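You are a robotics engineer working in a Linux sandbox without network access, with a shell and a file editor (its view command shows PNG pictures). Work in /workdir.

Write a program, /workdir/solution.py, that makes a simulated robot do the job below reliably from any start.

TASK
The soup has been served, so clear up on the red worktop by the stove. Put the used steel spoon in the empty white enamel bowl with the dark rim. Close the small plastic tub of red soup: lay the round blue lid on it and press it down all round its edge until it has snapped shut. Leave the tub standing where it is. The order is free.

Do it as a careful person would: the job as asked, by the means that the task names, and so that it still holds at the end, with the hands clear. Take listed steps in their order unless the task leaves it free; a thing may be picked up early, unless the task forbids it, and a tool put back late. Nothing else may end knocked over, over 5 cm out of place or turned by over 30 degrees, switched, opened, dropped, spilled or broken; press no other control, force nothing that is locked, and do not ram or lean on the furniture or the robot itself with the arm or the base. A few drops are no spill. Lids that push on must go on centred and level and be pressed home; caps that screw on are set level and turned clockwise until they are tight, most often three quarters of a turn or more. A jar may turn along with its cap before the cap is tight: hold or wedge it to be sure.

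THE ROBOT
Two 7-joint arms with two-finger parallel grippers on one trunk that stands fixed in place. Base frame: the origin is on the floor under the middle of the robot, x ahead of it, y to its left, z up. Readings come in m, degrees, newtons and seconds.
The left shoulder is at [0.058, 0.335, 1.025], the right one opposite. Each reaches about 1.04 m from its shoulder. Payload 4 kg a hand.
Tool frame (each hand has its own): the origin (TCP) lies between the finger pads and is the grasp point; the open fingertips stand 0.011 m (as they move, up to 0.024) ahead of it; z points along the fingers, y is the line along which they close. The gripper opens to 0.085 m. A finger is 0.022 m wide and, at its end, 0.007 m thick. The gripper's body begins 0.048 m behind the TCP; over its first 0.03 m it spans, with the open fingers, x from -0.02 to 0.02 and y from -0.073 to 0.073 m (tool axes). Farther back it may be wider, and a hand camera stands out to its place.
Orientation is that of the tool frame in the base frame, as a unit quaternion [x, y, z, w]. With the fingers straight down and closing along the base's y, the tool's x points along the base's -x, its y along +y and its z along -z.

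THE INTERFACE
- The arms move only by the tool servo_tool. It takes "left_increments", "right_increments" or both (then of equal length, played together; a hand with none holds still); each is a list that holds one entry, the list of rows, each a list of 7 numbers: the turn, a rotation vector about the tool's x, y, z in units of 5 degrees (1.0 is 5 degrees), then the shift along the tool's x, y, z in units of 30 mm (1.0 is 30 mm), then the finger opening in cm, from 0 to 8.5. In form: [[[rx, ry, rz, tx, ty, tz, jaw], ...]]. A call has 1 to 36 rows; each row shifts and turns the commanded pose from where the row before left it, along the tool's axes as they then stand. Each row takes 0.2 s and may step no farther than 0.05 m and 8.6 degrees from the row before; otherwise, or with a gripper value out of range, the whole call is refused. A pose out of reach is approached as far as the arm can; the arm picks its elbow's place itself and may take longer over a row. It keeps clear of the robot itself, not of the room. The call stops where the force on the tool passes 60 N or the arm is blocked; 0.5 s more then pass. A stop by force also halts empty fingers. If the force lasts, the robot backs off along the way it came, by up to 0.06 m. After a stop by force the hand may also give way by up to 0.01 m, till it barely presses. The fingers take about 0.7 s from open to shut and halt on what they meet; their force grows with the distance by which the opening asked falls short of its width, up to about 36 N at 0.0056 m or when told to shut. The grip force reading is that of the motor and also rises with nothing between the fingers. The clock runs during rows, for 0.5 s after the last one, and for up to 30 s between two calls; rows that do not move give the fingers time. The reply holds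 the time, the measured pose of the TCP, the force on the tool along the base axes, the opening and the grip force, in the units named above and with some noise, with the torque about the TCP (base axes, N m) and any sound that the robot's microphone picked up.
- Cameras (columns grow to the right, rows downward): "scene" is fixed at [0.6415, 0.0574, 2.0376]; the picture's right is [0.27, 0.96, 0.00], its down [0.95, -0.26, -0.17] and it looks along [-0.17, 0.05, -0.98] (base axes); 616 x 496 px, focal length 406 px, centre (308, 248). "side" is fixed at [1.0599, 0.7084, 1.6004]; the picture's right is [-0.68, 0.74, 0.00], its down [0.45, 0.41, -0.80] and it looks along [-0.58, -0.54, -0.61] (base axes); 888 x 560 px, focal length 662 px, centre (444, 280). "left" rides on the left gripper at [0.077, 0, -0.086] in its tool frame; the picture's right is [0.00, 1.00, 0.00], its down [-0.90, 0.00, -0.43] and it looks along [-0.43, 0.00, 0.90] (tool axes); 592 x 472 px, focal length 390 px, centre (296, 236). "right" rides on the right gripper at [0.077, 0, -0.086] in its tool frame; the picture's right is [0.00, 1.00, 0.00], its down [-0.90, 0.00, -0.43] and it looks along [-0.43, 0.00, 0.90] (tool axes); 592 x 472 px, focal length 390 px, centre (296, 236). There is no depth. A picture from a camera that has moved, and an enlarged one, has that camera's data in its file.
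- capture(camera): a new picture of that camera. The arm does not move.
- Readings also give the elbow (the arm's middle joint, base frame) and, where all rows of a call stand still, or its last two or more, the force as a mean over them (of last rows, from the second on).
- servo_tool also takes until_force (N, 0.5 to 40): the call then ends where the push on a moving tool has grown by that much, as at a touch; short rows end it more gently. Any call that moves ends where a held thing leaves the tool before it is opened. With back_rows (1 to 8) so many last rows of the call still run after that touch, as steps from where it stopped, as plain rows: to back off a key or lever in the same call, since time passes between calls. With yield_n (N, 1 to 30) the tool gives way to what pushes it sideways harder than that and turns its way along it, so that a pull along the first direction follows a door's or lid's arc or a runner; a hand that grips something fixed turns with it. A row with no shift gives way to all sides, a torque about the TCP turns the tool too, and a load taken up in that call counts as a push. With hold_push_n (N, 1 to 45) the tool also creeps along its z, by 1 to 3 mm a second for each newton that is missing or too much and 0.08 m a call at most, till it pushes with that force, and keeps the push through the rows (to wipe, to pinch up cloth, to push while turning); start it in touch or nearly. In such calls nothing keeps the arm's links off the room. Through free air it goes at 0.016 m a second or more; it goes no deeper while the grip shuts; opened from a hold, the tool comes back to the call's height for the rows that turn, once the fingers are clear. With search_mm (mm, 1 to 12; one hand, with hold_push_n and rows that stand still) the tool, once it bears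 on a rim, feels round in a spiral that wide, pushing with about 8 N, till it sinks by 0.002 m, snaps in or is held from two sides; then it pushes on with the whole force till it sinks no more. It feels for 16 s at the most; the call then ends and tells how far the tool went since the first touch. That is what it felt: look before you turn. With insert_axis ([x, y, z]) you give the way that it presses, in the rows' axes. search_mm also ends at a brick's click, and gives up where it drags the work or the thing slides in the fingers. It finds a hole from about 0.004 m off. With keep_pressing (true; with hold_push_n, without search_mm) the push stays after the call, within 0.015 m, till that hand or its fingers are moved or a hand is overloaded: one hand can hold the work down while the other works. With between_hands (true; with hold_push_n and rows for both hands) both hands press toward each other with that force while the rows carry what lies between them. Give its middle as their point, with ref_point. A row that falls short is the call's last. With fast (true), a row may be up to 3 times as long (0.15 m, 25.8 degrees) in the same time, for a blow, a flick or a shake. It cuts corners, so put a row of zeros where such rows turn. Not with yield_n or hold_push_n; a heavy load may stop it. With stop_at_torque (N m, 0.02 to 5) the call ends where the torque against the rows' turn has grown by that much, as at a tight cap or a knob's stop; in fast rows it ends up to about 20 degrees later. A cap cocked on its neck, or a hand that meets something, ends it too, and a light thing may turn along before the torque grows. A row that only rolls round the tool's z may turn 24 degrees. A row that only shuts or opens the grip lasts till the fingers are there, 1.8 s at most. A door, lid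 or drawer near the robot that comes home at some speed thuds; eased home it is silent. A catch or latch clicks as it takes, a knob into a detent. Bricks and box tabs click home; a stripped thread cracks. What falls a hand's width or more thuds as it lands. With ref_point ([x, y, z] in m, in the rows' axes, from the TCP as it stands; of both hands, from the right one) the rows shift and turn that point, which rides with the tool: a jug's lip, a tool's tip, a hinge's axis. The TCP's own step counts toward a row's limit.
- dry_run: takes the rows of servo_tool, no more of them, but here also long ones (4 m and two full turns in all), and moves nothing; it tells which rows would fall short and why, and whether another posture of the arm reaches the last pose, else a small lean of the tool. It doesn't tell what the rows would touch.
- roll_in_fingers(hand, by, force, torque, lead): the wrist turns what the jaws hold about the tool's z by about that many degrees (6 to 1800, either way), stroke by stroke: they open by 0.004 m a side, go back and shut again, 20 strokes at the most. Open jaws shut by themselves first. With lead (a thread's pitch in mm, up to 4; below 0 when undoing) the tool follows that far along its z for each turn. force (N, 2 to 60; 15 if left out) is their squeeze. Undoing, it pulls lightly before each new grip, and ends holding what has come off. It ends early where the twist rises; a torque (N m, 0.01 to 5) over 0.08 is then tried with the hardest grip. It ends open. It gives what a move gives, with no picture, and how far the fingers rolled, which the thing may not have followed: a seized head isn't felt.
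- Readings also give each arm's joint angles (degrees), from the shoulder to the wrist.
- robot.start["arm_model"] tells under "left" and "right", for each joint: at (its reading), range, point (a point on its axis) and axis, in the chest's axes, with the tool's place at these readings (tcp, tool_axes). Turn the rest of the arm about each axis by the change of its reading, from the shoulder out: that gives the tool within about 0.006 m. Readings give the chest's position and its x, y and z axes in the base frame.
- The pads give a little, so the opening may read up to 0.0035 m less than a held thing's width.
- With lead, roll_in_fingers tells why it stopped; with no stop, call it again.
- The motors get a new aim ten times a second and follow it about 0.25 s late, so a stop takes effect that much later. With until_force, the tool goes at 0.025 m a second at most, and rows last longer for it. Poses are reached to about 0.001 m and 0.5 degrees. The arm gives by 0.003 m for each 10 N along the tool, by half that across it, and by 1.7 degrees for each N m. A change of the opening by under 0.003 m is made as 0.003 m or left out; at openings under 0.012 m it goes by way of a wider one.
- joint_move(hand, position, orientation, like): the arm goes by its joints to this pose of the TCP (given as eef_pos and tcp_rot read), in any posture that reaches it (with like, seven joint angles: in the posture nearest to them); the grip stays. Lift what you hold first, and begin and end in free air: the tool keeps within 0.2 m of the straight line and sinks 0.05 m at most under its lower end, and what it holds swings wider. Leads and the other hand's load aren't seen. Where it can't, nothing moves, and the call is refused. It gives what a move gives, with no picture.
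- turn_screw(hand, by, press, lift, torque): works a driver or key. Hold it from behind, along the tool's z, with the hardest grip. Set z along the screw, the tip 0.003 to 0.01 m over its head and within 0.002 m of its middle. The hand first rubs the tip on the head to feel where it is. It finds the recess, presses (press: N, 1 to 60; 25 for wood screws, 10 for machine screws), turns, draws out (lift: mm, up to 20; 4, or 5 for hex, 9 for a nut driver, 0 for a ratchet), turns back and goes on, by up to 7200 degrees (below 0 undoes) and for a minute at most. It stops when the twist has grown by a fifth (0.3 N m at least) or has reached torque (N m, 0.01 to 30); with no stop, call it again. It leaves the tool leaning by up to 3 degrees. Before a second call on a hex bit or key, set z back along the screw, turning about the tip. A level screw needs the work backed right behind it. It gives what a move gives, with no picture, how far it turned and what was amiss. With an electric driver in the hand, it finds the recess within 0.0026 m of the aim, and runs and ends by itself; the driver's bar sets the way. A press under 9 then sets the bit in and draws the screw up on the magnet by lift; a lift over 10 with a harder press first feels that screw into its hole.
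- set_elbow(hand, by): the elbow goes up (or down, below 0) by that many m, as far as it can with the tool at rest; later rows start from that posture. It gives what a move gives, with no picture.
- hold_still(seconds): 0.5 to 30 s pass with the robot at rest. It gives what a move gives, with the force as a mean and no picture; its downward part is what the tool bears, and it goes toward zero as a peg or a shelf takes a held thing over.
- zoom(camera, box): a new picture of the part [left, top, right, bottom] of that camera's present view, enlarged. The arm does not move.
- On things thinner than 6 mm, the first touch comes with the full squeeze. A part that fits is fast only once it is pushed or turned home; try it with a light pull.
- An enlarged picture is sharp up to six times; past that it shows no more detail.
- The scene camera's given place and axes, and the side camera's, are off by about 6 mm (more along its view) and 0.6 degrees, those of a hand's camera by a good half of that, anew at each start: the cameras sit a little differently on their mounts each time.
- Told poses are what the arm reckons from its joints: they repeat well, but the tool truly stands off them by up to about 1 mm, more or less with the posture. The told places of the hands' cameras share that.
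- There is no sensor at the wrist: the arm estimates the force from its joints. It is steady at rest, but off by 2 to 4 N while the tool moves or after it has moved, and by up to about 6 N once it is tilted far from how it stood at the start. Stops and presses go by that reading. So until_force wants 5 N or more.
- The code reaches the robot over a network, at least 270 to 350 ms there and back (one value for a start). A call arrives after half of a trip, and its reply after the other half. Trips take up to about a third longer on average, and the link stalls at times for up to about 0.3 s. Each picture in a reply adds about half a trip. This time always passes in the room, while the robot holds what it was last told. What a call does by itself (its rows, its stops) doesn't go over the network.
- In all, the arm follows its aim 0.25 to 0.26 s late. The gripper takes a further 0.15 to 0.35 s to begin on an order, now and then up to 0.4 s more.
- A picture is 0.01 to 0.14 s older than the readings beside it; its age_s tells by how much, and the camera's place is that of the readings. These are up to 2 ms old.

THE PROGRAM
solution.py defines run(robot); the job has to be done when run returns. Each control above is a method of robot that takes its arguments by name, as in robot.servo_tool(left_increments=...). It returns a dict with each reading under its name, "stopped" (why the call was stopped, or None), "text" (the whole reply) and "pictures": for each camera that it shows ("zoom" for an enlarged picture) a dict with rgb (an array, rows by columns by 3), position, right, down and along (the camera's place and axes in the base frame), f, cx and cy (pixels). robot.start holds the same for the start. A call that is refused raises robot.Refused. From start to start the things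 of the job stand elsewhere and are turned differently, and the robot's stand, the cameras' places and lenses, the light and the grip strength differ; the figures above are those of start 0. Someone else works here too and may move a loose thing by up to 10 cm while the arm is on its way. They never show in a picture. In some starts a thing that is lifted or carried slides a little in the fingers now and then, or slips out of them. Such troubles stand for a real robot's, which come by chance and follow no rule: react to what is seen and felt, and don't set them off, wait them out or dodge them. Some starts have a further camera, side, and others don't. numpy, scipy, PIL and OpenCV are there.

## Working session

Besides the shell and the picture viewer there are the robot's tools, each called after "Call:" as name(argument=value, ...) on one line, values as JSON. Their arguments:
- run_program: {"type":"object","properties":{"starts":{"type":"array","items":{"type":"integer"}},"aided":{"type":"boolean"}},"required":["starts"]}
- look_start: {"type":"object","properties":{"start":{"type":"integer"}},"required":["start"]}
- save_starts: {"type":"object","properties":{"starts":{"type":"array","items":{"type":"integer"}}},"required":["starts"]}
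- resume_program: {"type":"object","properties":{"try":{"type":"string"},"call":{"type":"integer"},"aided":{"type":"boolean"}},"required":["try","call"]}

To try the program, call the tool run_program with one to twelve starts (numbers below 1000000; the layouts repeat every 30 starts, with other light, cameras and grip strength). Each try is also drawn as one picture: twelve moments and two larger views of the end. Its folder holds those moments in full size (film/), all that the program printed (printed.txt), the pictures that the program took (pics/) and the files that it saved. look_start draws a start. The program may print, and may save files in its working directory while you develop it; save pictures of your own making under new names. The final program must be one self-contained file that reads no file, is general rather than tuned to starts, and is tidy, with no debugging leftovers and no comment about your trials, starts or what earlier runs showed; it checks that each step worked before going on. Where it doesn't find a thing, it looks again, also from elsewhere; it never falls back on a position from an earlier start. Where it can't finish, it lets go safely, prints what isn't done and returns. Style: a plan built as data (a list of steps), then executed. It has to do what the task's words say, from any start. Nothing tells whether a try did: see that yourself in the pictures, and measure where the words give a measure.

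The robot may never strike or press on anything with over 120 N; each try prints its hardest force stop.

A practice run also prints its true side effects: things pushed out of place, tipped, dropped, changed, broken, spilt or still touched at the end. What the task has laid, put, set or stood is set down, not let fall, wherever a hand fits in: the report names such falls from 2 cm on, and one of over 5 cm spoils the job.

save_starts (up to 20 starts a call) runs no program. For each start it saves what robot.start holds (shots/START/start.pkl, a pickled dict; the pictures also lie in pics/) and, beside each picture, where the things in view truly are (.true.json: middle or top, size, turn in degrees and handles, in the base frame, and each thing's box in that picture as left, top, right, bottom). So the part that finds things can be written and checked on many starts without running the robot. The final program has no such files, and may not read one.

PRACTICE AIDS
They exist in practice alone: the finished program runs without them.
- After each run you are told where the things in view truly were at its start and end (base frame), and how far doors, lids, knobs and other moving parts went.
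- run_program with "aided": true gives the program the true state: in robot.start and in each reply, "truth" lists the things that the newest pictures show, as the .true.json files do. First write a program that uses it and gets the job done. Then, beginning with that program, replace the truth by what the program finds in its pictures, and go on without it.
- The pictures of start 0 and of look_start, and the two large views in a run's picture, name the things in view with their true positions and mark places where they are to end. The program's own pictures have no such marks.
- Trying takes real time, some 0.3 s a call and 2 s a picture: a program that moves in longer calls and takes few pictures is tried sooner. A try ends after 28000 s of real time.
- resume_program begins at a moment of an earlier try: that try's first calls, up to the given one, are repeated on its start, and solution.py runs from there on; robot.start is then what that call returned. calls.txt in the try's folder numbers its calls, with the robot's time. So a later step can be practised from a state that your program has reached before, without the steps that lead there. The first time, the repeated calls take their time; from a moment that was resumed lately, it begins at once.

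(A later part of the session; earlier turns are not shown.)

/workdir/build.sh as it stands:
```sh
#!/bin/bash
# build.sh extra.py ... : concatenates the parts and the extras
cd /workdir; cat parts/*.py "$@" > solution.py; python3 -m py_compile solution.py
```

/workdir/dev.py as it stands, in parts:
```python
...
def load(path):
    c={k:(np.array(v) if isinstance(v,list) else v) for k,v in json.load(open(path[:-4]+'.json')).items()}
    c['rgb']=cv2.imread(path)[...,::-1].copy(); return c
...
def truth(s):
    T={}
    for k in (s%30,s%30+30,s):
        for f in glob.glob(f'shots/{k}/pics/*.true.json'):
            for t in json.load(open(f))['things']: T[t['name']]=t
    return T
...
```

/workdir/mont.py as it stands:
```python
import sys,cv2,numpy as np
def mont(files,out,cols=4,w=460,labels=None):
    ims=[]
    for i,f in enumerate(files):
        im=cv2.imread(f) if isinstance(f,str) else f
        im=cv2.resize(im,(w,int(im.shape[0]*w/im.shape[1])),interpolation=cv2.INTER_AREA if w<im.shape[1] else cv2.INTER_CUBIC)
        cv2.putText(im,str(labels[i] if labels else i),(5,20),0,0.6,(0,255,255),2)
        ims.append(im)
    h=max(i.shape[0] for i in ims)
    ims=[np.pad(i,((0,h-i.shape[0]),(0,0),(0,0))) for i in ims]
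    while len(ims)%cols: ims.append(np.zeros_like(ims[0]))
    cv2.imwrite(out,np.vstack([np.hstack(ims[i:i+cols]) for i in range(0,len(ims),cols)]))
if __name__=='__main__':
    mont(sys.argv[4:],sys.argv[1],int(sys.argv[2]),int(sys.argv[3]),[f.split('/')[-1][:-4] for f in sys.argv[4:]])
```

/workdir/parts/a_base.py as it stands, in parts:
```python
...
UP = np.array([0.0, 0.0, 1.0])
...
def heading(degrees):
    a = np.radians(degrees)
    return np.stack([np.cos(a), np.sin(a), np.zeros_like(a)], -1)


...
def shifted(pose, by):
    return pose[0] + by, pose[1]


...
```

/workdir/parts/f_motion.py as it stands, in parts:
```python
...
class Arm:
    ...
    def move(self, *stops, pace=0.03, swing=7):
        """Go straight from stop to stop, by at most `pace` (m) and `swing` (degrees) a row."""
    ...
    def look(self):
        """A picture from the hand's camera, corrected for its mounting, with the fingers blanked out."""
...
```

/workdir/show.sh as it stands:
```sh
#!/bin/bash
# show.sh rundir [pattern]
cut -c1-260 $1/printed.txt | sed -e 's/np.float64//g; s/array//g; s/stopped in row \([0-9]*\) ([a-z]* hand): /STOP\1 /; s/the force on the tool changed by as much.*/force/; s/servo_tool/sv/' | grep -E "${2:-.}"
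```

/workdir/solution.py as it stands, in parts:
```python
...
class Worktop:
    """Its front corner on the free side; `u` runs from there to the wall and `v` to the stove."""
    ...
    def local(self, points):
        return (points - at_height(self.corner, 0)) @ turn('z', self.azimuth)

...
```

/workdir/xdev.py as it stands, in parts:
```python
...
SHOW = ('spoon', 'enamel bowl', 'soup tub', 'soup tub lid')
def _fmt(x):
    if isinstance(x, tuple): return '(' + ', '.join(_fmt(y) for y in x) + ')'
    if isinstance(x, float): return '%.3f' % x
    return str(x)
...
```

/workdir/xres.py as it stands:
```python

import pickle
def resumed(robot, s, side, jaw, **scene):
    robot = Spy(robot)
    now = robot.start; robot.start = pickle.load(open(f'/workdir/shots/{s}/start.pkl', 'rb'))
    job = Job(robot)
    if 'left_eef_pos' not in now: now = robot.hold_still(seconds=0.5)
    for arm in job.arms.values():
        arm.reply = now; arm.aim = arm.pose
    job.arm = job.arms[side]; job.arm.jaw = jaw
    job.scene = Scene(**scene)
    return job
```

```bash
cd /workdir; python3 - <<'E'
p='xdev.py'; s=open(p).read()
s=s.replace("def _fmt(x):","""_print = print; _log = open('log.txt', 'w')
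def print(*a, **k):
    _print(*a, file=_log, flush=True)
    if not str(a[0]).startswith((' ', 'LAY')): _print(*a)
def _fmt(x):""",1)
open(p,'w').write(s)
s=open('show.sh').read().replace("printed.txt","log.txt"); open('show.sh','w').write(s)
E
./build.sh xdev.py
```

```text
(no output)
```

Call:
run_program(starts=[3,4,16,21], aided=true)

```text
start 3: the program ran to its end; ended at 423 s after 172 calls; force stops 0; side effects: soup tub was pushed out of place; picture: runs/034_start3/film.png
truly, at the start (base frame, m): spoon middle [0.603, 0.026, 0.914], turned 38.0 degrees; enamel bowl middle [0.841, -0.03, 0.953], turned 46.0 degrees; soup tub middle [0.757, -0.193, 0.945], turned 17.0 degrees; soup tub lid middle [0.636, -0.099, 0.915], turned -135.0 degrees
truly, at the end (base frame, m): spoon middle [0.877, -0.063, 0.975], turned 135.0 degrees; enamel bowl middle [0.841, -0.03, 0.953], turned 46.0 degrees; soup tub middle [0.857, -0.244, 0.945], turned 40.0 degrees
truly, parts that move: stove-side top drawer slides from 0 (shut) to 410 (open) mm: 0 at the start, 0 to 0 on the way, 0 at the end; stove-side second drawer slides from 0 (shut) to 410 (open) mm: 0 at the start, 0 to 0 on the way, 0 at the end; front right burner knob turns from 0 (shut) to 170 (open) degrees: 0 at the start, 0 to 0 on the way, 0 at the end
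Now: put the spoon in the bowl.
Now: lay the lid on the tub.
That did not work: the tub is no longer where it was.
Now: lay the lid on the tub.
Now: centre the lid.
That did not work: the right hand stopped: stopped in row 8 (right hand): the arm was blocked (hand on something outside); the commanded pose is now the measured one.
Now: centre the lid.
That did not work: the right hand stopped: stopped in row 8 (right hand): the arm was blocked (hand on something outside); the commanded pose is now the measured one.
Now: centre the lid.
That did not work: the right arm cannot reach there.
Now: press the lid shut all round.
Done: put the spoon in the bowl.
Done: lay the lid on the tub.
Done: centre the lid.
Done: press the lid shut all round.

start 4: the program ran to its end; ended at 266 s after 107 calls; force stops 0; side effects: none; picture: runs/034_start4/film.png
truly, at the start (base frame, m): spoon middle [0.667, 0.145, 0.914], turned -80.0 degrees; enamel bowl middle [0.809, 0.016, 0.953], turned -45.0 degrees; soup tub middle [0.638, -0.147, 0.945], turned 50.0 degrees; soup tub lid middle [0.549, -0.011, 0.915], turned -135.0 degrees
truly, at the end (base frame, m): spoon middle [0.826, 0.044, 0.967], turned -116.0 degrees; enamel bowl middle [0.809, 0.016, 0.953], turned -45.0 degrees; soup tub middle [0.638, -0.147, 0.945], turned 50.0 degrees; soup tub lid middle [0.549, -0.011, 0.915], turned -135.0 degrees
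truly, parts that move: stove-side top drawer slides from 0 (shut) to 410 (open) mm: 0 at the start, 0 to 0 on the way, 0 at the end; stove-side second drawer slides from 0 (shut) to 410 (open) mm: 0 at the start, 0 to 0 on the way, 0 at the end
Now: put the spoon in the bowl.
Now: lay the lid on the tub.
That did not work: the lid is no longer where it was.
Now: lay the lid on the tub.
That did not work: the lid is no longer where it was.
Now: lay the lid on the tub.
That did not work: the lid is no longer where it was.
Now: lay the lid on the tub.
That did not work: the lid is no longer where it was.
Now: lay the lid on the tub.
That did not work: the lid is no longer where it was.
Now: lay the lid on the tub.
That did not work: the lid is no longer where it was.
Done: put the spoon in the bowl.
NOT DONE: lay the lid on the tub.
NOT DONE: centre the lid.
NOT DONE: press the lid shut all round.

start 16: the program ran to its end; ended at 380 s after 167 calls; force stops 0; side effects: none; picture: runs/034_start16/film.png
truly, at the start (base frame, m): spoon middle [0.737, 0.086, 0.914], turned 18.0 degrees; enamel bowl middle [0.838, -0.039, 0.953], turned -135.0 degrees; soup tub middle [0.764, -0.18, 0.945], turned -40.0 degrees; soup tub lid middle [0.566, -0.099, 0.915], turned -135.0 degrees
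truly, at the end (base frame, m): spoon middle [0.872, -0.03, 0.968], turned -166.0 degrees; enamel bowl middle [0.838, -0.039, 0.953], turned -135.0 degrees; soup tub middle [0.766, -0.179, 0.945], turned -40.0 degrees
truly, parts that move: front right burner knob turns from 0 (shut) to 170 (open) degrees: 0 at the start, 0 to 0 on the way, 0 at the end; stove-side top drawer slides from 0 (shut) to 410 (open) mm: 0 at the start, 0 to 0 on the way, 0 at the end; back right burner knob turns from 0 (shut) to 170 (open) degrees: 0 at the start, 0 to 0 on the way, 0 at the end; stove-side second drawer slides from 0 (shut) to 410 (open) mm: 0 at the start, 0 to 0 on the way, 0 at the end
Now: put the spoon in the bowl.
Now: lay the lid on the tub.
That did not work: the lid is no longer where it was.
Now: lay the lid on the tub.
That did not work: the lid is no longer where it was.
Now: lay the lid on the tub.
That did not work: the lid is no longer where it was.
Now: lay the lid on the tub.
Now: press the lid shut all round.
Done: put the spoon in the bowl.
Done: lay the lid on the tub.
Done: centre the lid.
Done: press the lid shut all round.

start 21: the program ran to its end; ended at 244 s after 97 calls; force stops 0; side effects: none; picture: runs/034_start21/film.png
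truly, at the start (base frame, m): spoon middle [0.725, 0.058, 0.914], turned 8.0 degrees; enamel bowl middle [0.896, -0.026, 0.953], turned -135.0 degrees; soup tub middle [0.769, -0.141, 0.945], turned -127.0 degrees; soup tub lid middle [0.624, -0.086, 0.915], turned -135.0 degrees
truly, at the end (base frame, m): spoon middle [0.902, 0.01, 0.968], turned -82.0 degrees; enamel bowl middle [0.896, -0.026, 0.953], turned -135.0 degrees; soup tub middle [0.769, -0.141, 0.945], turned -127.0 degrees; soup tub lid middle [0.624, -0.086, 0.915], turned -135.0 degrees
truly, parts that move: stove-side top drawer slides from 0 (shut) to 410 (open) mm: 0 at the start, 0 to 0 on the way, 0 at the end; front right burner knob turns from 0 (shut) to 170 (open) degrees: 0 at the start, 0 to 0 on the way, 0 at the end; stove-side second drawer slides from 0 (shut) to 410 (open) mm: 0 at the start, 0 to 0 on the way, 0 at the end; back right burner knob turns from 0 (shut) to 170 (open) degrees: 0 at the start, 0 to 0 on the way, 0 at the end
Now: put the spoon in the bowl.
Now: lay the lid on the tub.
That did not work: the lid is no longer where it was.
Now: lay the lid on the tub.
That did not work: the lid is no longer where it was.
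Now: lay the lid on the tub.
That did not work: the lid is no longer where it was.
Now: lay the lid on the tub.
That did not work: the lid is no longer where it was.
Now: lay the lid on the tub.
That did not work: the lid is no longer where it was.
Now: lay the lid on the tub.
That did not work: the lid is no longer where it was.
Done: put the spoon in the bowl.
NOT DONE: lay the lid on the tub.
NOT DONE: centre the lid.
NOT DONE: press the lid shut all round.
```

```bash
cd /workdir; ls runs/034_start3; sed -i 's/cut -c1-260/cut -c1-420/' show.sh; ./show.sh runs/034_start3 | awk '/lay the lid/{f=1} f' | sed -e 's/spoon \[[^;]*; bowl [^;]*;//' | grep -vE "fit_worktop|fit_spoon|handle|find_bowl|^ \[" | sed -n '14,125p' | cut -c1-200
```

```text
calls.txt
film
film.png
log.txt
pics
printed.txt
solution.py
  #39 sv r t=97 [0.634, -0.1008, 1.0374] F [-0.8, 1.8, 1.4] gap 0.0454 [  5  32 -24  71   7  60  16]
  #40 capture right  tub [0.757, -0.193, 0.945] y17.0 t0 [0.91, 0.98]; lid [0.589, -0.139, 0.915] y-132.0 t0 [0.91, 0.92]
    lid [ 0.5902 -0.1385  0.92  ] 0.761904761904762
  #41 sv r t=100 [0.6266, -0.1078, 1.0657] F [-0.2, 0.9, -0.1] gap 0.0454 [  4  30 -24  69   6  64  17]
  #42 sv r t=102 [0.5871, -0.0721, 1.1597] F [-0.6, 2.8, 0.5] gap 0.0454 [ 10  26 -24  57   7  79  11]
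    plan_lid -> (55.092, 55.092, [0.0353 0.0354 0.    ], ([ 0.5232 -0.2345  1.16  ], [[-0.8201 -0.      0.5723]
  #43 joint_move r t=107 [0.4154, -0.0969, 1.071] F [-0.6, -0.1, -0.5] gap 0.0454 [  2  23  -1  92 -43  88 -58]
  #44 joint_move r t=112 [0.5232, -0.2346, 1.16] F [-3.7, 1.9, 1.7] gap 0.0454 [ -11   21   23  125  -96   96 -125]
  #45 sv r t=113 [0.5232, -0.2344, 1.1599] F [-3.7, 1.9, 1.6] gap 0.0353 [ -11   21   23  125  -96   96 -125]
  #46 sv r t=115 [0.523, -0.2346, 1.0] F [-2.5, 0.3, 3.4] gap 0.0353 [-17  48  16 130 -97 102 -95]
  #47 capture right  tub [0.757, -0.193, 0.945] y17.0 t0 [0.91, 0.98]; lid [0.589, -0.139, 0.915] y-132.0 t0 [0.91, 0.92]
    lid [ 0.5917 -0.1365  0.92  ] 1.0
  #48 sv r t=118 [0.5331, -0.2205, 0.9141] F [-1.9, 0.9, 3.1] gap 0.0353 [ -19   62    9  126 -100  100  -84]
  #49 sv r t=119 [0.5331, -0.2206, 0.9152] F [-1.9, 1.1, 3.5] gap 0.0353 [ -19   61   10  126 -100   99  -84]
  #50 sv r t=122 [0.5535, -0.1912, 0.9153] F [-3.3, 0.4, 2.9] gap 0.0353 [ -15   61    6  125 -106   97  -86]
  #51 sv r t=123 [0.5533, -0.1911, 0.9164] F [-3.2, 0.7, 5.0] gap 0.0097 [ -15   61    6  125 -106   98  -86]
  #52 sv r t=124 [0.5531, -0.1914, 0.9339] F [-1.8, 2.5, 1.7] gap 0.0097 [ -14   58    8  126 -106   97  -88]
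  #53 sv r t=126 [0.5706, -0.1738, 0.9549] F [-2.2, -0.1, 3.3] gap 0.0097 [ -12   54    6  125 -109   94  -92]
  #54 sv r t=127 [0.5882, -0.1559, 0.9896] F [-2.2, 0.3, 3.1] gap 0.0097 [ -10   49    4  123 -112   90  -98]
  #55 sv r t=129 [0.5885, -0.1557, 1.0144] F [-1.9, 2.0, 1.8] gap 0.0086 [ -10   45    4  124 -112   88 -102]
  #56 sv r t=132 [0.7058, -0.2661, 1.0131] F [-2.3, 1.1, 2.1] gap 0.0086 [ -18   54    7   95 -105   89 -122]
  #57 capture right  tub [0.849, -0.247, 0.945] y40.0 t0 [0.91, 0.98]; lid [0.742, -0.217, 0.986] y-135.0 t30 [0.948, 1.024]
    fit_tilted_lid -> ([ 0.7351 -0.2118  1.0183], [-0.0361 -0.0663  0.9971], 0.402)
LAY [ 0.7351 -0.2118  1.0183] [-0.0361 -0.0663  0.9971] 0.4024390243902439 [ 0.759  -0.1915  0.98  ] 0.0 [0.0073 0.003  0.0614]
That did not work: the tub is no longer where it was.
  #58 sv r t=138 [0.5534, -0.1906, 0.9351] F [-2.2, 0.3, 5.0] gap 0.0097 [ -14   58    7  126 -106   98  -88]
  #59 sv r t=141 [0.5532, -0.1914, 0.916] F [-2.1, -0.9, 5.5] gap 0.0097 [ -15   62    7  125 -106   98  -86]
  #60 sv r t=143 [0.5536, -0.1912, 0.9147] F [-2.6, 0.6, 2.6] gap 0.0295 [ -15   61    7  125 -106   98  -86]
  #61 sv r t=144 [0.536, -0.2153, 0.9156] F [-2.5, 0.6, 1.7] gap 0.0295 [ -18   61    9  126 -101   99  -84]
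  #62 sv r t=147 [0.5366, -0.2157, 1.1594] F [-2.1, 0.7, 2.5] gap 0.0295 [ -16   21   11  124  -99   89 -125]
  #63 joint_move r t=156 [0.2994, -0.4797, 1.1999] F [0.8, 3.1, 0.1] gap 0.0295 [ 14 -23  35  95   6  85  20]
  #64 joint_move l t=159 [0.5908, 0.116, 1.2946] F [-3.3, -1.0, 1.2] gap 0.0853 [ -4  12 -18  64 -20  68  35]
  #65 capture left  tub [0.849, -0.247, 0.945] y40.0 t0 [0.91, 0.98]
    fit_tilted_lid -> ([ 0.5972 -0.1315  0.9198], [-0.0209 -0.0229  0.9995], 1.000)
    fit_tilted_lid -> ([ 0.5982 -0.1193  0.9461], [-0.0028 -0.1445  0.9895], 0.578)
    find_lid -> ([ 0.5974 -0.1311  0.92  ], [0. 0. 1.])
    find_tub -> [ 0.8509 -0.2461  0.98  ]
Now: lay the lid on the tub.
  #66 joint_move l t=164 [0.2989, 0.4802, 1.2002] F [-3.4, -1.3, 2.6] gap 0.0853 [-46 -15   2  94 -14  87  47]
  #67 sv r t=166 [0.2997, -0.4798, 1.1998] F [0.0, 2.8, 0.0] gap 0.0446 [ 14 -23  35  95   6  85  20]
  #68 joint_move r t=170 [0.5846, -0.0618, 1.1602] F [-0.8, 1.5, 1.9] gap 0.0446 [  9  28 -26  55   5  81  19]
  #69 sv r t=171 [0.6431, -0.0775, 1.0369] F [-0.2, 0.8, 0.8] gap 0.0446 [  6  36 -24  64   6  64  24]
  #70 capture right  tub [0.849, -0.247, 0.945] y40.0 t0 [0.91, 0.98]; lid [0.595, -0.132, 0.915] y-134.0 t0 [0.91, 0.92]
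    lid [ 0.5965 -0.1313  0.92  ] 0.4761904761904762
  #71 sv r t=174 [0.6427, -0.0775, 0.9618] F [-0.2, 1.5, 0.4] gap 0.0446 [  6  38 -24  74   7  52  24]
  #72 capture right  tub [0.849, -0.247, 0.945] y40.0 t0 [0.91, 0.98]; lid [0.595, -0.132, 0.915] y-134.0 t0 [0.91, 0.92]
    lid [ 0.5963 -0.1315  0.92  ] 0.13784461152882205
  #73 sv r t=177 [0.6416, -0.078, 0.9368] F [1.1, 1.0, 0.0] gap 0.0446 [  6  40 -23  76   7  48  24]
  #74 sv r t=179 [0.6279, -0.0953, 0.9367] F [0.1, 1.3, 1.8] gap 0.0446 [  3  38 -24  81   6  46  26]
  #75 sv r t=180 [0.6326, -0.0891, 0.9368] F [-2.1, 1.0, 1.2] gap 0.0446 [  4  38 -24  79   6  47  25]
  #76 sv r t=183 [0.6283, -0.0953, 1.0366] F [-1.3, 2.5, 0.6] gap 0.0446 [  4  33 -25  70   5  62  26]
  #77 capture right  tub [0.849, -0.247, 0.945] y40.0 t0 [0.91, 0.98]; lid [0.59, -0.141, 0.915] y-132.0 t0 [0.91, 0.92]
    lid [ 0.5909 -0.1399  0.92  ] 0.7142857142857144
  #78 sv r t=185 [0.6215, -0.1029, 1.0655] F [-0.4, 2.0, 0.3] gap 0.0446 [  3  31 -25  67   4  66  26]
  #79 sv r t=187 [0.579, -0.0676, 1.1598] F [1.4, 1.2, 0.3] gap 0.0446 [  9  27 -25  57   4  80  20]
    plan_lid -> (55.005, 55.005, [0.0354 0.0354 0.    ], ([ 0.5238 -0.2358  1.16  ], [[-0.8192 -0.      0.5735]
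  #80 joint_move r t=193 [0.4169, -0.0939, 1.0775] F [-1.2, -0.2, 0.4] gap 0.0446 [  2  23  -1  91 -44  88 -54]
  #81 joint_move r t=197 [0.5235, -0.2366, 1.1596] F [-2.2, 1.9, 2.9] gap 0.0446 [ -11   21   23  125  -96   95 -126]
  #82 sv r t=199 [0.5236, -0.2362, 1.1595] F [-2.1, 2.0, 2.9] gap 0.0349 [ -11   21   23  125  -96   95 -126]
  #83 sv r t=201 [0.5239, -0.2359, 0.9992] F [-3.2, 1.2, 2.9] gap 0.0349 [-17  48  16 130 -98 102 -95]
  #84 capture right  tub [0.849, -0.247, 0.945] y40.0 t0 [0.91, 0.98]; lid [0.59, -0.141, 0.915] y-132.0 t0 [0.91, 0.92]
    lid [ 0.5918 -0.1383  0.92  ] 1.0
  #85 sv r t=204 [0.5329, -0.2215, 0.9145] F [-3.3, 0.2, 1.8] gap 0.0349 [ -19   62    9  126 -100  100  -84]
  #86 sv r t=205 [0.5332, -0.2229, 0.915] F [-2.8, 0.3, 2.3] gap 0.0349 [ -19   62   10  126 -100  100  -84]
  #87 sv r t=207 [0.5543, -0.1942, 0.9147] F [-3.2, 0.4, 1.7] gap 0.0349 [ -15   61    7  125 -106   97  -86]
  #88 sv r t=209 [0.5538, -0.1932, 0.9158] F [-2.5, 1.3, 4.1] gap 0.0097 [ -16   62    6  125 -106   98  -86]
  #89 sv r t=210 [0.5535, -0.1927, 0.9345] F [-2.0, 1.5, 0.7] gap 0.0097 [ -15   58    7  126 -106   97  -88]
  #90 sv r t=212 [0.5707, -0.1752, 0.955] F [-1.5, 0.9, 2.8] gap 0.0097 [ -12   54    6  125 -109   94  -92]
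  #91 sv r t=213 [0.5881, -0.1576, 0.9901] F [-2.5, 1.1, 0.9] gap 0.0097 [ -10   49    4  124 -112   90  -98]
  #92 sv r t=215 [0.5889, -0.1576, 1.0147] F [-2.3, 2.0, 1.7] gap 0.0097 [ -10   45    5  124 -112   89 -102]
  #93 sv r t=219 [0.7973, -0.3212, 1.0141] F [-1.6, 1.7, 1.6] gap 0.0097 [ -20   63    8   69 -105   87 -138]
  #94 capture right  tub [0.849, -0.247, 0.945] y40.0 t0 [0.91, 0.98]; lid [0.832, -0.272, 1.012] y-133.0 t3 [1.004, 1.02]
    fit_tilted_lid -> ([ 0.832  -0.2703  1.0181], [0.01   0.035  0.9993], 0.865)
LAY [ 0.832  -0.2703  1.0181] [0.01   0.035  0.9993] 0.8646616541353384 [ 0.8477 -0.2477  0.98  ] 0.9693877551020408 [0.0011 0.002  0.0617]
  #95 sv r t=221 [0.8001, -0.3147, 1.0065] F [-1.9, 1.0, 2.1] gap 0.0097 [ -19   64    8   68 -105   87 -138]
  #96 sv r t=222 [0.8015, -0.3156, 1.0062] F [-3.1, 1.4, 1.8] gap 0.0097 [ -19   64    8   68 -105   87 -138]
  #97 sv r t=225 [0.8012, -0.3158, 0.9872] F [-2.3, -0.2, 4.9] gap 0.0097 [ -20   66    7   67 -105   87 -136]
  #98 capture right  tub [0.849, -0.247, 0.945] y40.0 t0 [0.91, 0.98]; lid [0.835, -0.266, 0.986] y-132.0 t1 [0.98, 0.992]
  #99 sv r t=227 [0.8012, -0.3157, 0.9855] F [-2.4, 0.7, 1.7] gap 0.0144 [ -20   67    7   67 -105   87 -136]
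  #100 sv r t=229 [0.8013, -0.3161, 0.978] F [-3.4, 0.7, 3.0] gap 0.0144 [ -19   65    9   68 -102   84 -139]
  #101 sv r t=230 [0.8013, -0.3162, 0.9783] F [-3.5, 0.7, 3.1] gap 0.0263 [ -19   65    9   68 -102   84 -139]
  #102 sv r t=233 [0.7854, -0.338, 0.9787] F [-4.0, 0.6, 2.0] gap 0.0263 [ -20   64   11   70 -102   87 -138]
  #103 sv r t=234 [0.7855, -0.3378, 0.9783] F [-4.0, 0.6, 1.9] gap 0.0 [ -20   64   11   69 -101   87 -138]
  #104 capture right  tub [0.849, -0.247, 0.945] y40.0 t0 [0.91, 0.98]; lid [0.835, -0.267, 0.982] y-132.0 t8 [0.969, 0.996]
  #105 sv r t=240 [0.802, -0.3152, 0.9851] F [-3.0, -0.3, 3.5] gap 0.0 [ -18   64   10   68 -102   85 -139]
  #106 capture right  tub [0.85, -0.246, 0.945] y40.0 t0 [0.91, 0.98]; lid [0.849, -0.25, 0.985] y-135.0 t9 [0.97, 1.001]
  #107 sv r t=242 [0.7846, -0.3398, 0.9867] F [-2.3, 0.9, 1.9] gap 0.0 [ -21   63   10   70 -101   87 -138]
  #108 sv r t=244 [0.7852, -0.3396, 1.161] F [-2.0, 0.5, 1.3] gap 0.0 [ -20   49   12   64  -98   86 -158]
  #109 joint_move r t=254 [0.3004, -0.48, 1.1997] F [-0.1, 2.8, 1.3] gap 0.0 [ 15 -23  35  95   6  85  20]
  #110 joint_move l t=257 [0.5921, 0.114, 1.2943] F [-3.0, -1.0, 4.9] gap 0.0853 [ -4  12 -18  63 -20  68  34]
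  #111 capture left  tub [0.85, -0.246, 0.945] y40.0 t0 [0.91, 0.98]
    fit_tilted_lid -> ([ 0.8787 -0.2976  0.9283], [0.0925 0.0385 0.995 ], 0.635)
    fit_tilted_lid -> ([ 0.8513 -0.2479  0.9871], [ 0.0085 -0.0862  0.9962], 1.000)
    find_lid -> ([ 0.8513 -0.2479  0.9871], [ 0.0085 -0.0862  0.9962])
    find_tub_under -> [ 0.8519 -0.2445  0.98  ]
Now: centre the lid.
  #112 joint_move l t=262 [0.2994, 0.4807, 1.2001] F [-1.8, -0.7, 3.6] gap 0.0853 [-46 -15   2  94 -14  87  47]
  #113 joint_move r t=268 [0.5662, -0.0928, 1.1593] F [0.4, 2.0, 2.2] gap 0.0 [ 23   8  -9  91  17  44 -85]
  #114 sv r t=272 [0.843, -0.3307, 1.0829] F [0.2, 2.5, 1.0] gap 0.0 [-11  42 -14  52  -3  49 -40]
  #115 capture right  tub [0.85, -0.246, 0.945] y40.0 t0 [0.91, 0.98]; lid [0.85, -0.249, 0.982] y-135.0 t3 [0.972, 0.992]
    fit_tilted_lid -> ([ 0.8512 -0.2485  0.9865], [ 0.0036 -0.0551  0.9985], 0.540)
  #116 sv r t=276 [0.8445, -0.3298, 1.0644] F [-2.4, 1.4, 6.1] gap 0.0 [-12  40 -15  64  -4  34 -37] stops so far: 1 STOP8 the arm was blocked (hand on something outside); the comman
That did not work: the right hand stopped: STOP8 the arm was blocked (hand on something outside); the commanded pose is now the measured one.
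  #117 sv r t=277 [0.8247, -0.3352, 1.0822] F [0.1, 2.8, 1.4] gap 0.0 [-14  37 -16  65  -5  36 -37] stops so far: 1
  #118 sv r t=281 [0.5756, -0.0862, 1.1616] F [-0.5, 3.7, 1.7] gap 0.0 [ 30   7  -3  94  24  38 -91] stops so far: 1
  #119 joint_move r t=287 [0.3004, -0.4797, 1.2001] F [-0.8, 2.3, 0.5] gap 0.0 [ 36 -30  39  95  18  88   6] stops so far: 1
  #120 joint_move l t=291 [0.5908, 0.1101, 1.2948] F [-2.0, -2.7, 4.0] gap 0.0853 [ -3  12 -18  64 -19  67  33] stops so far: 1
  #121 capture left  tub [0.85, -0.246, 0.945] y40.0 t0 [0.91, 0.98]
    fit_tilted_lid -> ([ 0.8797 -0.2974  0.9285], [0.0699 0.0482 0.9964], 0.608)
    fit_tilted_lid -> ([ 0.8519 -0.2484  0.9868], [ 0.0073 -0.0836  0.9965], 1.000)
    find_lid -> ([ 0.8519 -0.2484  0.9868], [ 0.0073 -0.0836  0.9965])
    find_tub_under -> [ 0.8522 -0.2444  0.98  ]
```

```bash
cd /workdir; for s in 4 16 21; do echo == $s; ./show.sh runs/034_start$s '^    lid|That|LAY' | head -14 | cut -c1-150; done; ./show.sh runs/034_start16 'capture right|heard' | sed -e 's/spoon \[[^;]*; bowl [^;]*;//' | tail -9 | cut -c1-200; python3 - <<'E'
import dev,pickle,numpy as np
from solution import Worktop
L=pickle.load(open('tmp/layouts.pkl','rb'))
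for name in ('sugar shaker','spoon rest'):
    A=[]
    for s in range(30):
        T=dev.truth(s); top=Worktop(L[s]['corner'],-45.)
        if name in T: A.append(top.local(np.array(T[name]['centre']))); t=T[name]
    A=np.array(A); print(name,len(A),A.min(0).round(3),A.max(0).round(3),t)
print([n for n in dev.truth(3)])
E
```

```text
== 4
    lid [ 0.5503 -0.0107  0.92  ] 0.34920634920634924
    lid [ 0.5498 -0.0103  0.92  ] 0.0
That did not work: the lid is no longer where it was.
    lid [ 0.5503 -0.0106  0.92  ] 0.507936507936508
    lid [ 0.5502 -0.0107  0.92  ] 0.10025062656641605
That did not work: the lid is no longer where it was.
    lid [ 0.5504 -0.0109  0.92  ] 0.4285714285714286
    lid [ 0.5503 -0.0108  0.92  ] 0.0
That did not work: the lid is no longer where it was.
    lid [ 0.5502 -0.0107  0.92  ] 0.4444444444444445
    lid [ 0.5501 -0.0107  0.92  ] 0.0
That did not work: the lid is no longer where it was.
    lid [ 0.5505 -0.0106  0.92  ] 0.3650793650793651
    lid [ 0.5502 -0.0107  0.92  ] 0.0
== 16
    lid [ 0.5679 -0.0966  0.92  ] 0.4285714285714286
    lid [ 0.5672 -0.0967  0.92  ] 0.0
That did not work: the lid is no longer where it was.
    lid [ 0.5677 -0.0967  0.92  ] 0.507936507936508
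    lid [ 0.5677 -0.0973  0.92  ] 0.0
That did not work: the lid is no longer where it was.
    lid [ 0.5677 -0.0966  0.92  ] 0.5555555555555556
    lid [ 0.5676 -0.0973  0.92  ] 0.11278195488721805
That did not work: the lid is no longer where it was.
    lid [ 0.5679 -0.0965  0.92  ] 0.5396825396825398
    lid [ 0.5677 -0.097   0.92  ] 0.12531328320802004
    lid [ 0.5185 -0.1385  0.92  ] 0.7301587301587302
    lid [ 0.5177 -0.1387  0.92  ] 0.956140350877193
LAY [ 0.7458 -0.1961  1.0183] [0.0024 0.02   0.9998] 0.9022556390977444 [ 0.7633 -0.1796  0.98  ] 0.84375 [0.0005 0.0035 0.0672]
== 21
    lid [ 0.623  -0.0868  0.92  ] 0.6984126984126985
    lid [ 0.6233 -0.0873  0.92  ] 0.11278195488721805
That did not work: the lid is no longer where it was.
    lid [ 0.6233 -0.0869  0.92  ] 0.7460317460317462
    lid [ 0.6231 -0.0871  0.92  ] 0.11278195488721805
That did not work: the lid is no longer where it was.
    lid [ 0.623  -0.0869  0.92  ] 0.6984126984126985
    lid [ 0.6232 -0.0871  0.92  ] 0.11278195488721805
That did not work: the lid is no longer where it was.
    lid [ 0.6231 -0.0868  0.92  ] 0.761904761904762
    lid [ 0.6232 -0.0872  0.92  ] 0.10025062656641605
That did not work: the lid is no longer where it was.
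    lid [ 0.623  -0.0868  0.92  ] 0.6507936507936508
    lid [ 0.6198 -0.0851  0.92  ] 0.06265664160401002
  #89 capture right  tub [0.764, -0.18, 0.945] y-40.0 t0 [0.91, 0.98]; lid [0.566, -0.099, 0.915] y-135.0 t0 [0.91, 0.92]
  #94 capture right  tub [0.764, -0.18, 0.945] y-40.0 t0 [0.91, 0.98]; lid [0.517, -0.141, 0.915] y-137.0 t0 [0.91, 0.92]
  #101 capture right  tub [0.764, -0.18, 0.945] y-40.0 t0 [0.91, 0.98]; lid [0.517, -0.141, 0.915] y-137.0 t0 [0.91, 0.92]
  #111 capture right  tub [0.764, -0.18, 0.945] y-40.0 t0 [0.91, 0.98]; lid [0.745, -0.198, 1.013] y-152.0 t1 [1.006, 1.019]
  #115 capture right  tub [0.764, -0.18, 0.945] y-40.0 t0 [0.91, 0.98]; lid [0.753, -0.193, 0.986] y-152.0 t1 [0.98, 0.993]
  #121 capture right  tub [0.764, -0.18, 0.945] y-40.0 t0 [0.91, 0.98]; lid [0.752, -0.194, 0.983] y-152.0 t7 [0.968, 0.998]
  #123 capture right  tub [0.765, -0.18, 0.945] y-40.0 t0 [0.91, 0.98]; lid [0.765, -0.179, 0.98] y-151.0 t1 [0.974, 0.986]
  #134 capture right  tub [0.765, -0.18, 0.945] y-40.0 t0 [0.91, 0.98]; lid [0.765, -0.179, 0.98] y-151.0 t0 [0.975, 0.985]
  #136 sv r t=323 [0.7686, -0.1793, 0.999] F [-0.5, -2.0, 3.3] gap 0.0852 [ 25  38   4  80  47  33 -71] heard: snap STOP24 force
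sugar shaker 1 [0.492 0.082 0.977] [0.492 0.082 0.977] {'name': 'sugar shaker', 'centre': [0.728, -0.339, 0.977], 'size': [0.058, 0.058, 0.135], 'yaw': -135.0, 'tilt': 0, 'foot_top_z': [0.91, 1.045]}Traceback (most recent call last):
  File "<stdin>", line 9, in <module>
    return umr_minimum(a, axis, None, out, keepdims, initial, where)
ValueError: zero-size array to reduction operation minimum which has no identity
```

```bash
cd /workdir; cat > x5.py <<'E'
SHOW = ('soup tub', 'soup tub lid')
RISE, SIDE, END = 0.009, 0.0, 0.055
def run(robot):
    job = resumed(robot, 3, 'right', 0.0, top=Worktop(np.array([0.4673, -0.0512, 0.91]), -44.9), tub=np.array([0.8477, -0.2477, 0.98]))
    arm = job.arm; az = 55.0; ahead = heading(az); tub = job.scene.tub + SIDE * heading(az + 90)
    a = arm.aim
    for share in (0.7, 0.8, 0.9, 1.0):
        arm.move(shifted(a, share * ((0.085 - END) * ahead + RISE * UP)), pace=0.0015)
        arm.look()
    arm.move(shifted(arm.aim, -0.01 * ahead), pace=0.002)
    arm.look()
E
sed -i "s/^    if not str(a\[0\]).startswith((' ', 'LAY')): _print(\*a)/    if VERBOSE or not str(a[0]).startswith((' ', 'LAY')): _print(*a)/; s/^_print = print;/VERBOSE = False; _print = print;/" xdev.py; echo "VERBOSE = True" >> xres.py; ./build.sh xdev.py xres.py x5.py
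```

```text
(no output)
```

Call:
resume_program(try="034_start3", call=103, aided=true)

```text
start 3: the program ran to its end; ended at 248 s after 10 calls; force stops 0; side effects: soup tub was pushed out of place; picture: runs/035_start3/film.png
truly, at the start (base frame, m): spoon middle [0.603, 0.026, 0.914], turned 38.0 degrees; enamel bowl middle [0.841, -0.03, 0.953], turned 46.0 degrees; soup tub middle [0.757, -0.193, 0.945], turned 17.0 degrees; soup tub lid middle [0.636, -0.099, 0.915], turned -135.0 degrees
truly, at the end (base frame, m): spoon middle [0.877, -0.063, 0.975], turned 135.0 degrees; enamel bowl middle [0.841, -0.03, 0.953], turned 46.0 degrees; soup tub middle [0.85, -0.246, 0.945], turned 40.0 degrees; soup tub lid middle [0.848, -0.247, 0.982], turned -133.0 degrees; sugar shaker middle [0.88, -0.35, 0.977], turned -135.0 degrees; shaker cap middle [0.88, -0.35, 1.04], turned -135.0 degrees; spoon rest middle [0.986, -0.244, 0.922], turned -135.0 degrees; stove-side top drawer middle [0.761, -0.05, 0.768], slid to 0.0 (shut 0.0, open 0.41)
truly, parts that move: stove-side top drawer slides from 0 (shut) to 410 (open) mm: 0 at the start, 0 to 0 on the way, 0 at the end; stove-side second drawer slides from 0 (shut) to 410 (open) mm: 0 at the start, 0 to 0 on the way, 0 at the end; front right burner knob turns from 0 (shut) to 170 (open) degrees: 0 at the start, 0 to 0 on the way, 0 at the end
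  #1 servo_tool r t=239 [0.7984, -0.3207, 0.9848] F [-3.0, 0.5, 2.0] gap 0.0 [ -19   64   10   68 -102   85 -139]
  #2 capture right tub [0.849, -0.247, 0.945] y40.0 t0 [0.91, 0.98]; lid [0.845, -0.254, 0.985] y-134.0 t9 [0.97, 1.001]
  #3 servo_tool r t=241 [0.8001, -0.3183, 0.986] F [-2.9, 0.3, 2.8] gap 0.0 [ -19   64   10   68 -102   85 -139]
  #4 capture right tub [0.849, -0.247, 0.945] y40.0 t0 [0.91, 0.98]; lid [0.847, -0.251, 0.982] y-134.0 t5 [0.971, 0.993]
  #5 servo_tool r t=243 [0.8012, -0.3157, 0.9872] F [-3.3, -0.5, 2.9] gap 0.0 [ -18   64   10   68 -102   85 -139]
  #6 capture right tub [0.849, -0.247, 0.945] y40.0 t0 [0.91, 0.98]; lid [0.847, -0.25, 0.987] y-134.0 t10 [0.97, 1.004]
  #7 servo_tool r t=245 [0.8033, -0.3132, 0.988] F [-2.5, 0.3, 2.2] gap 0.0 [ -18   64   10   68 -102   84 -140]
  #8 capture right tub [0.85, -0.246, 0.945] y40.0 t0 [0.91, 0.98]; lid [0.847, -0.249, 0.993] y-134.0 t18 [0.968, 1.018]
  #9 servo_tool r t=247 [0.7974, -0.3209, 0.9878] F [-2.3, 0.7, 1.9] gap 0.0 [ -19   64   10   68 -102   85 -139]
  #10 capture right tub [0.85, -0.246, 0.945] y40.0 t0 [0.91, 0.98]; lid [0.848, -0.247, 0.982] y-133.0 t4 [0.971, 0.993]
```

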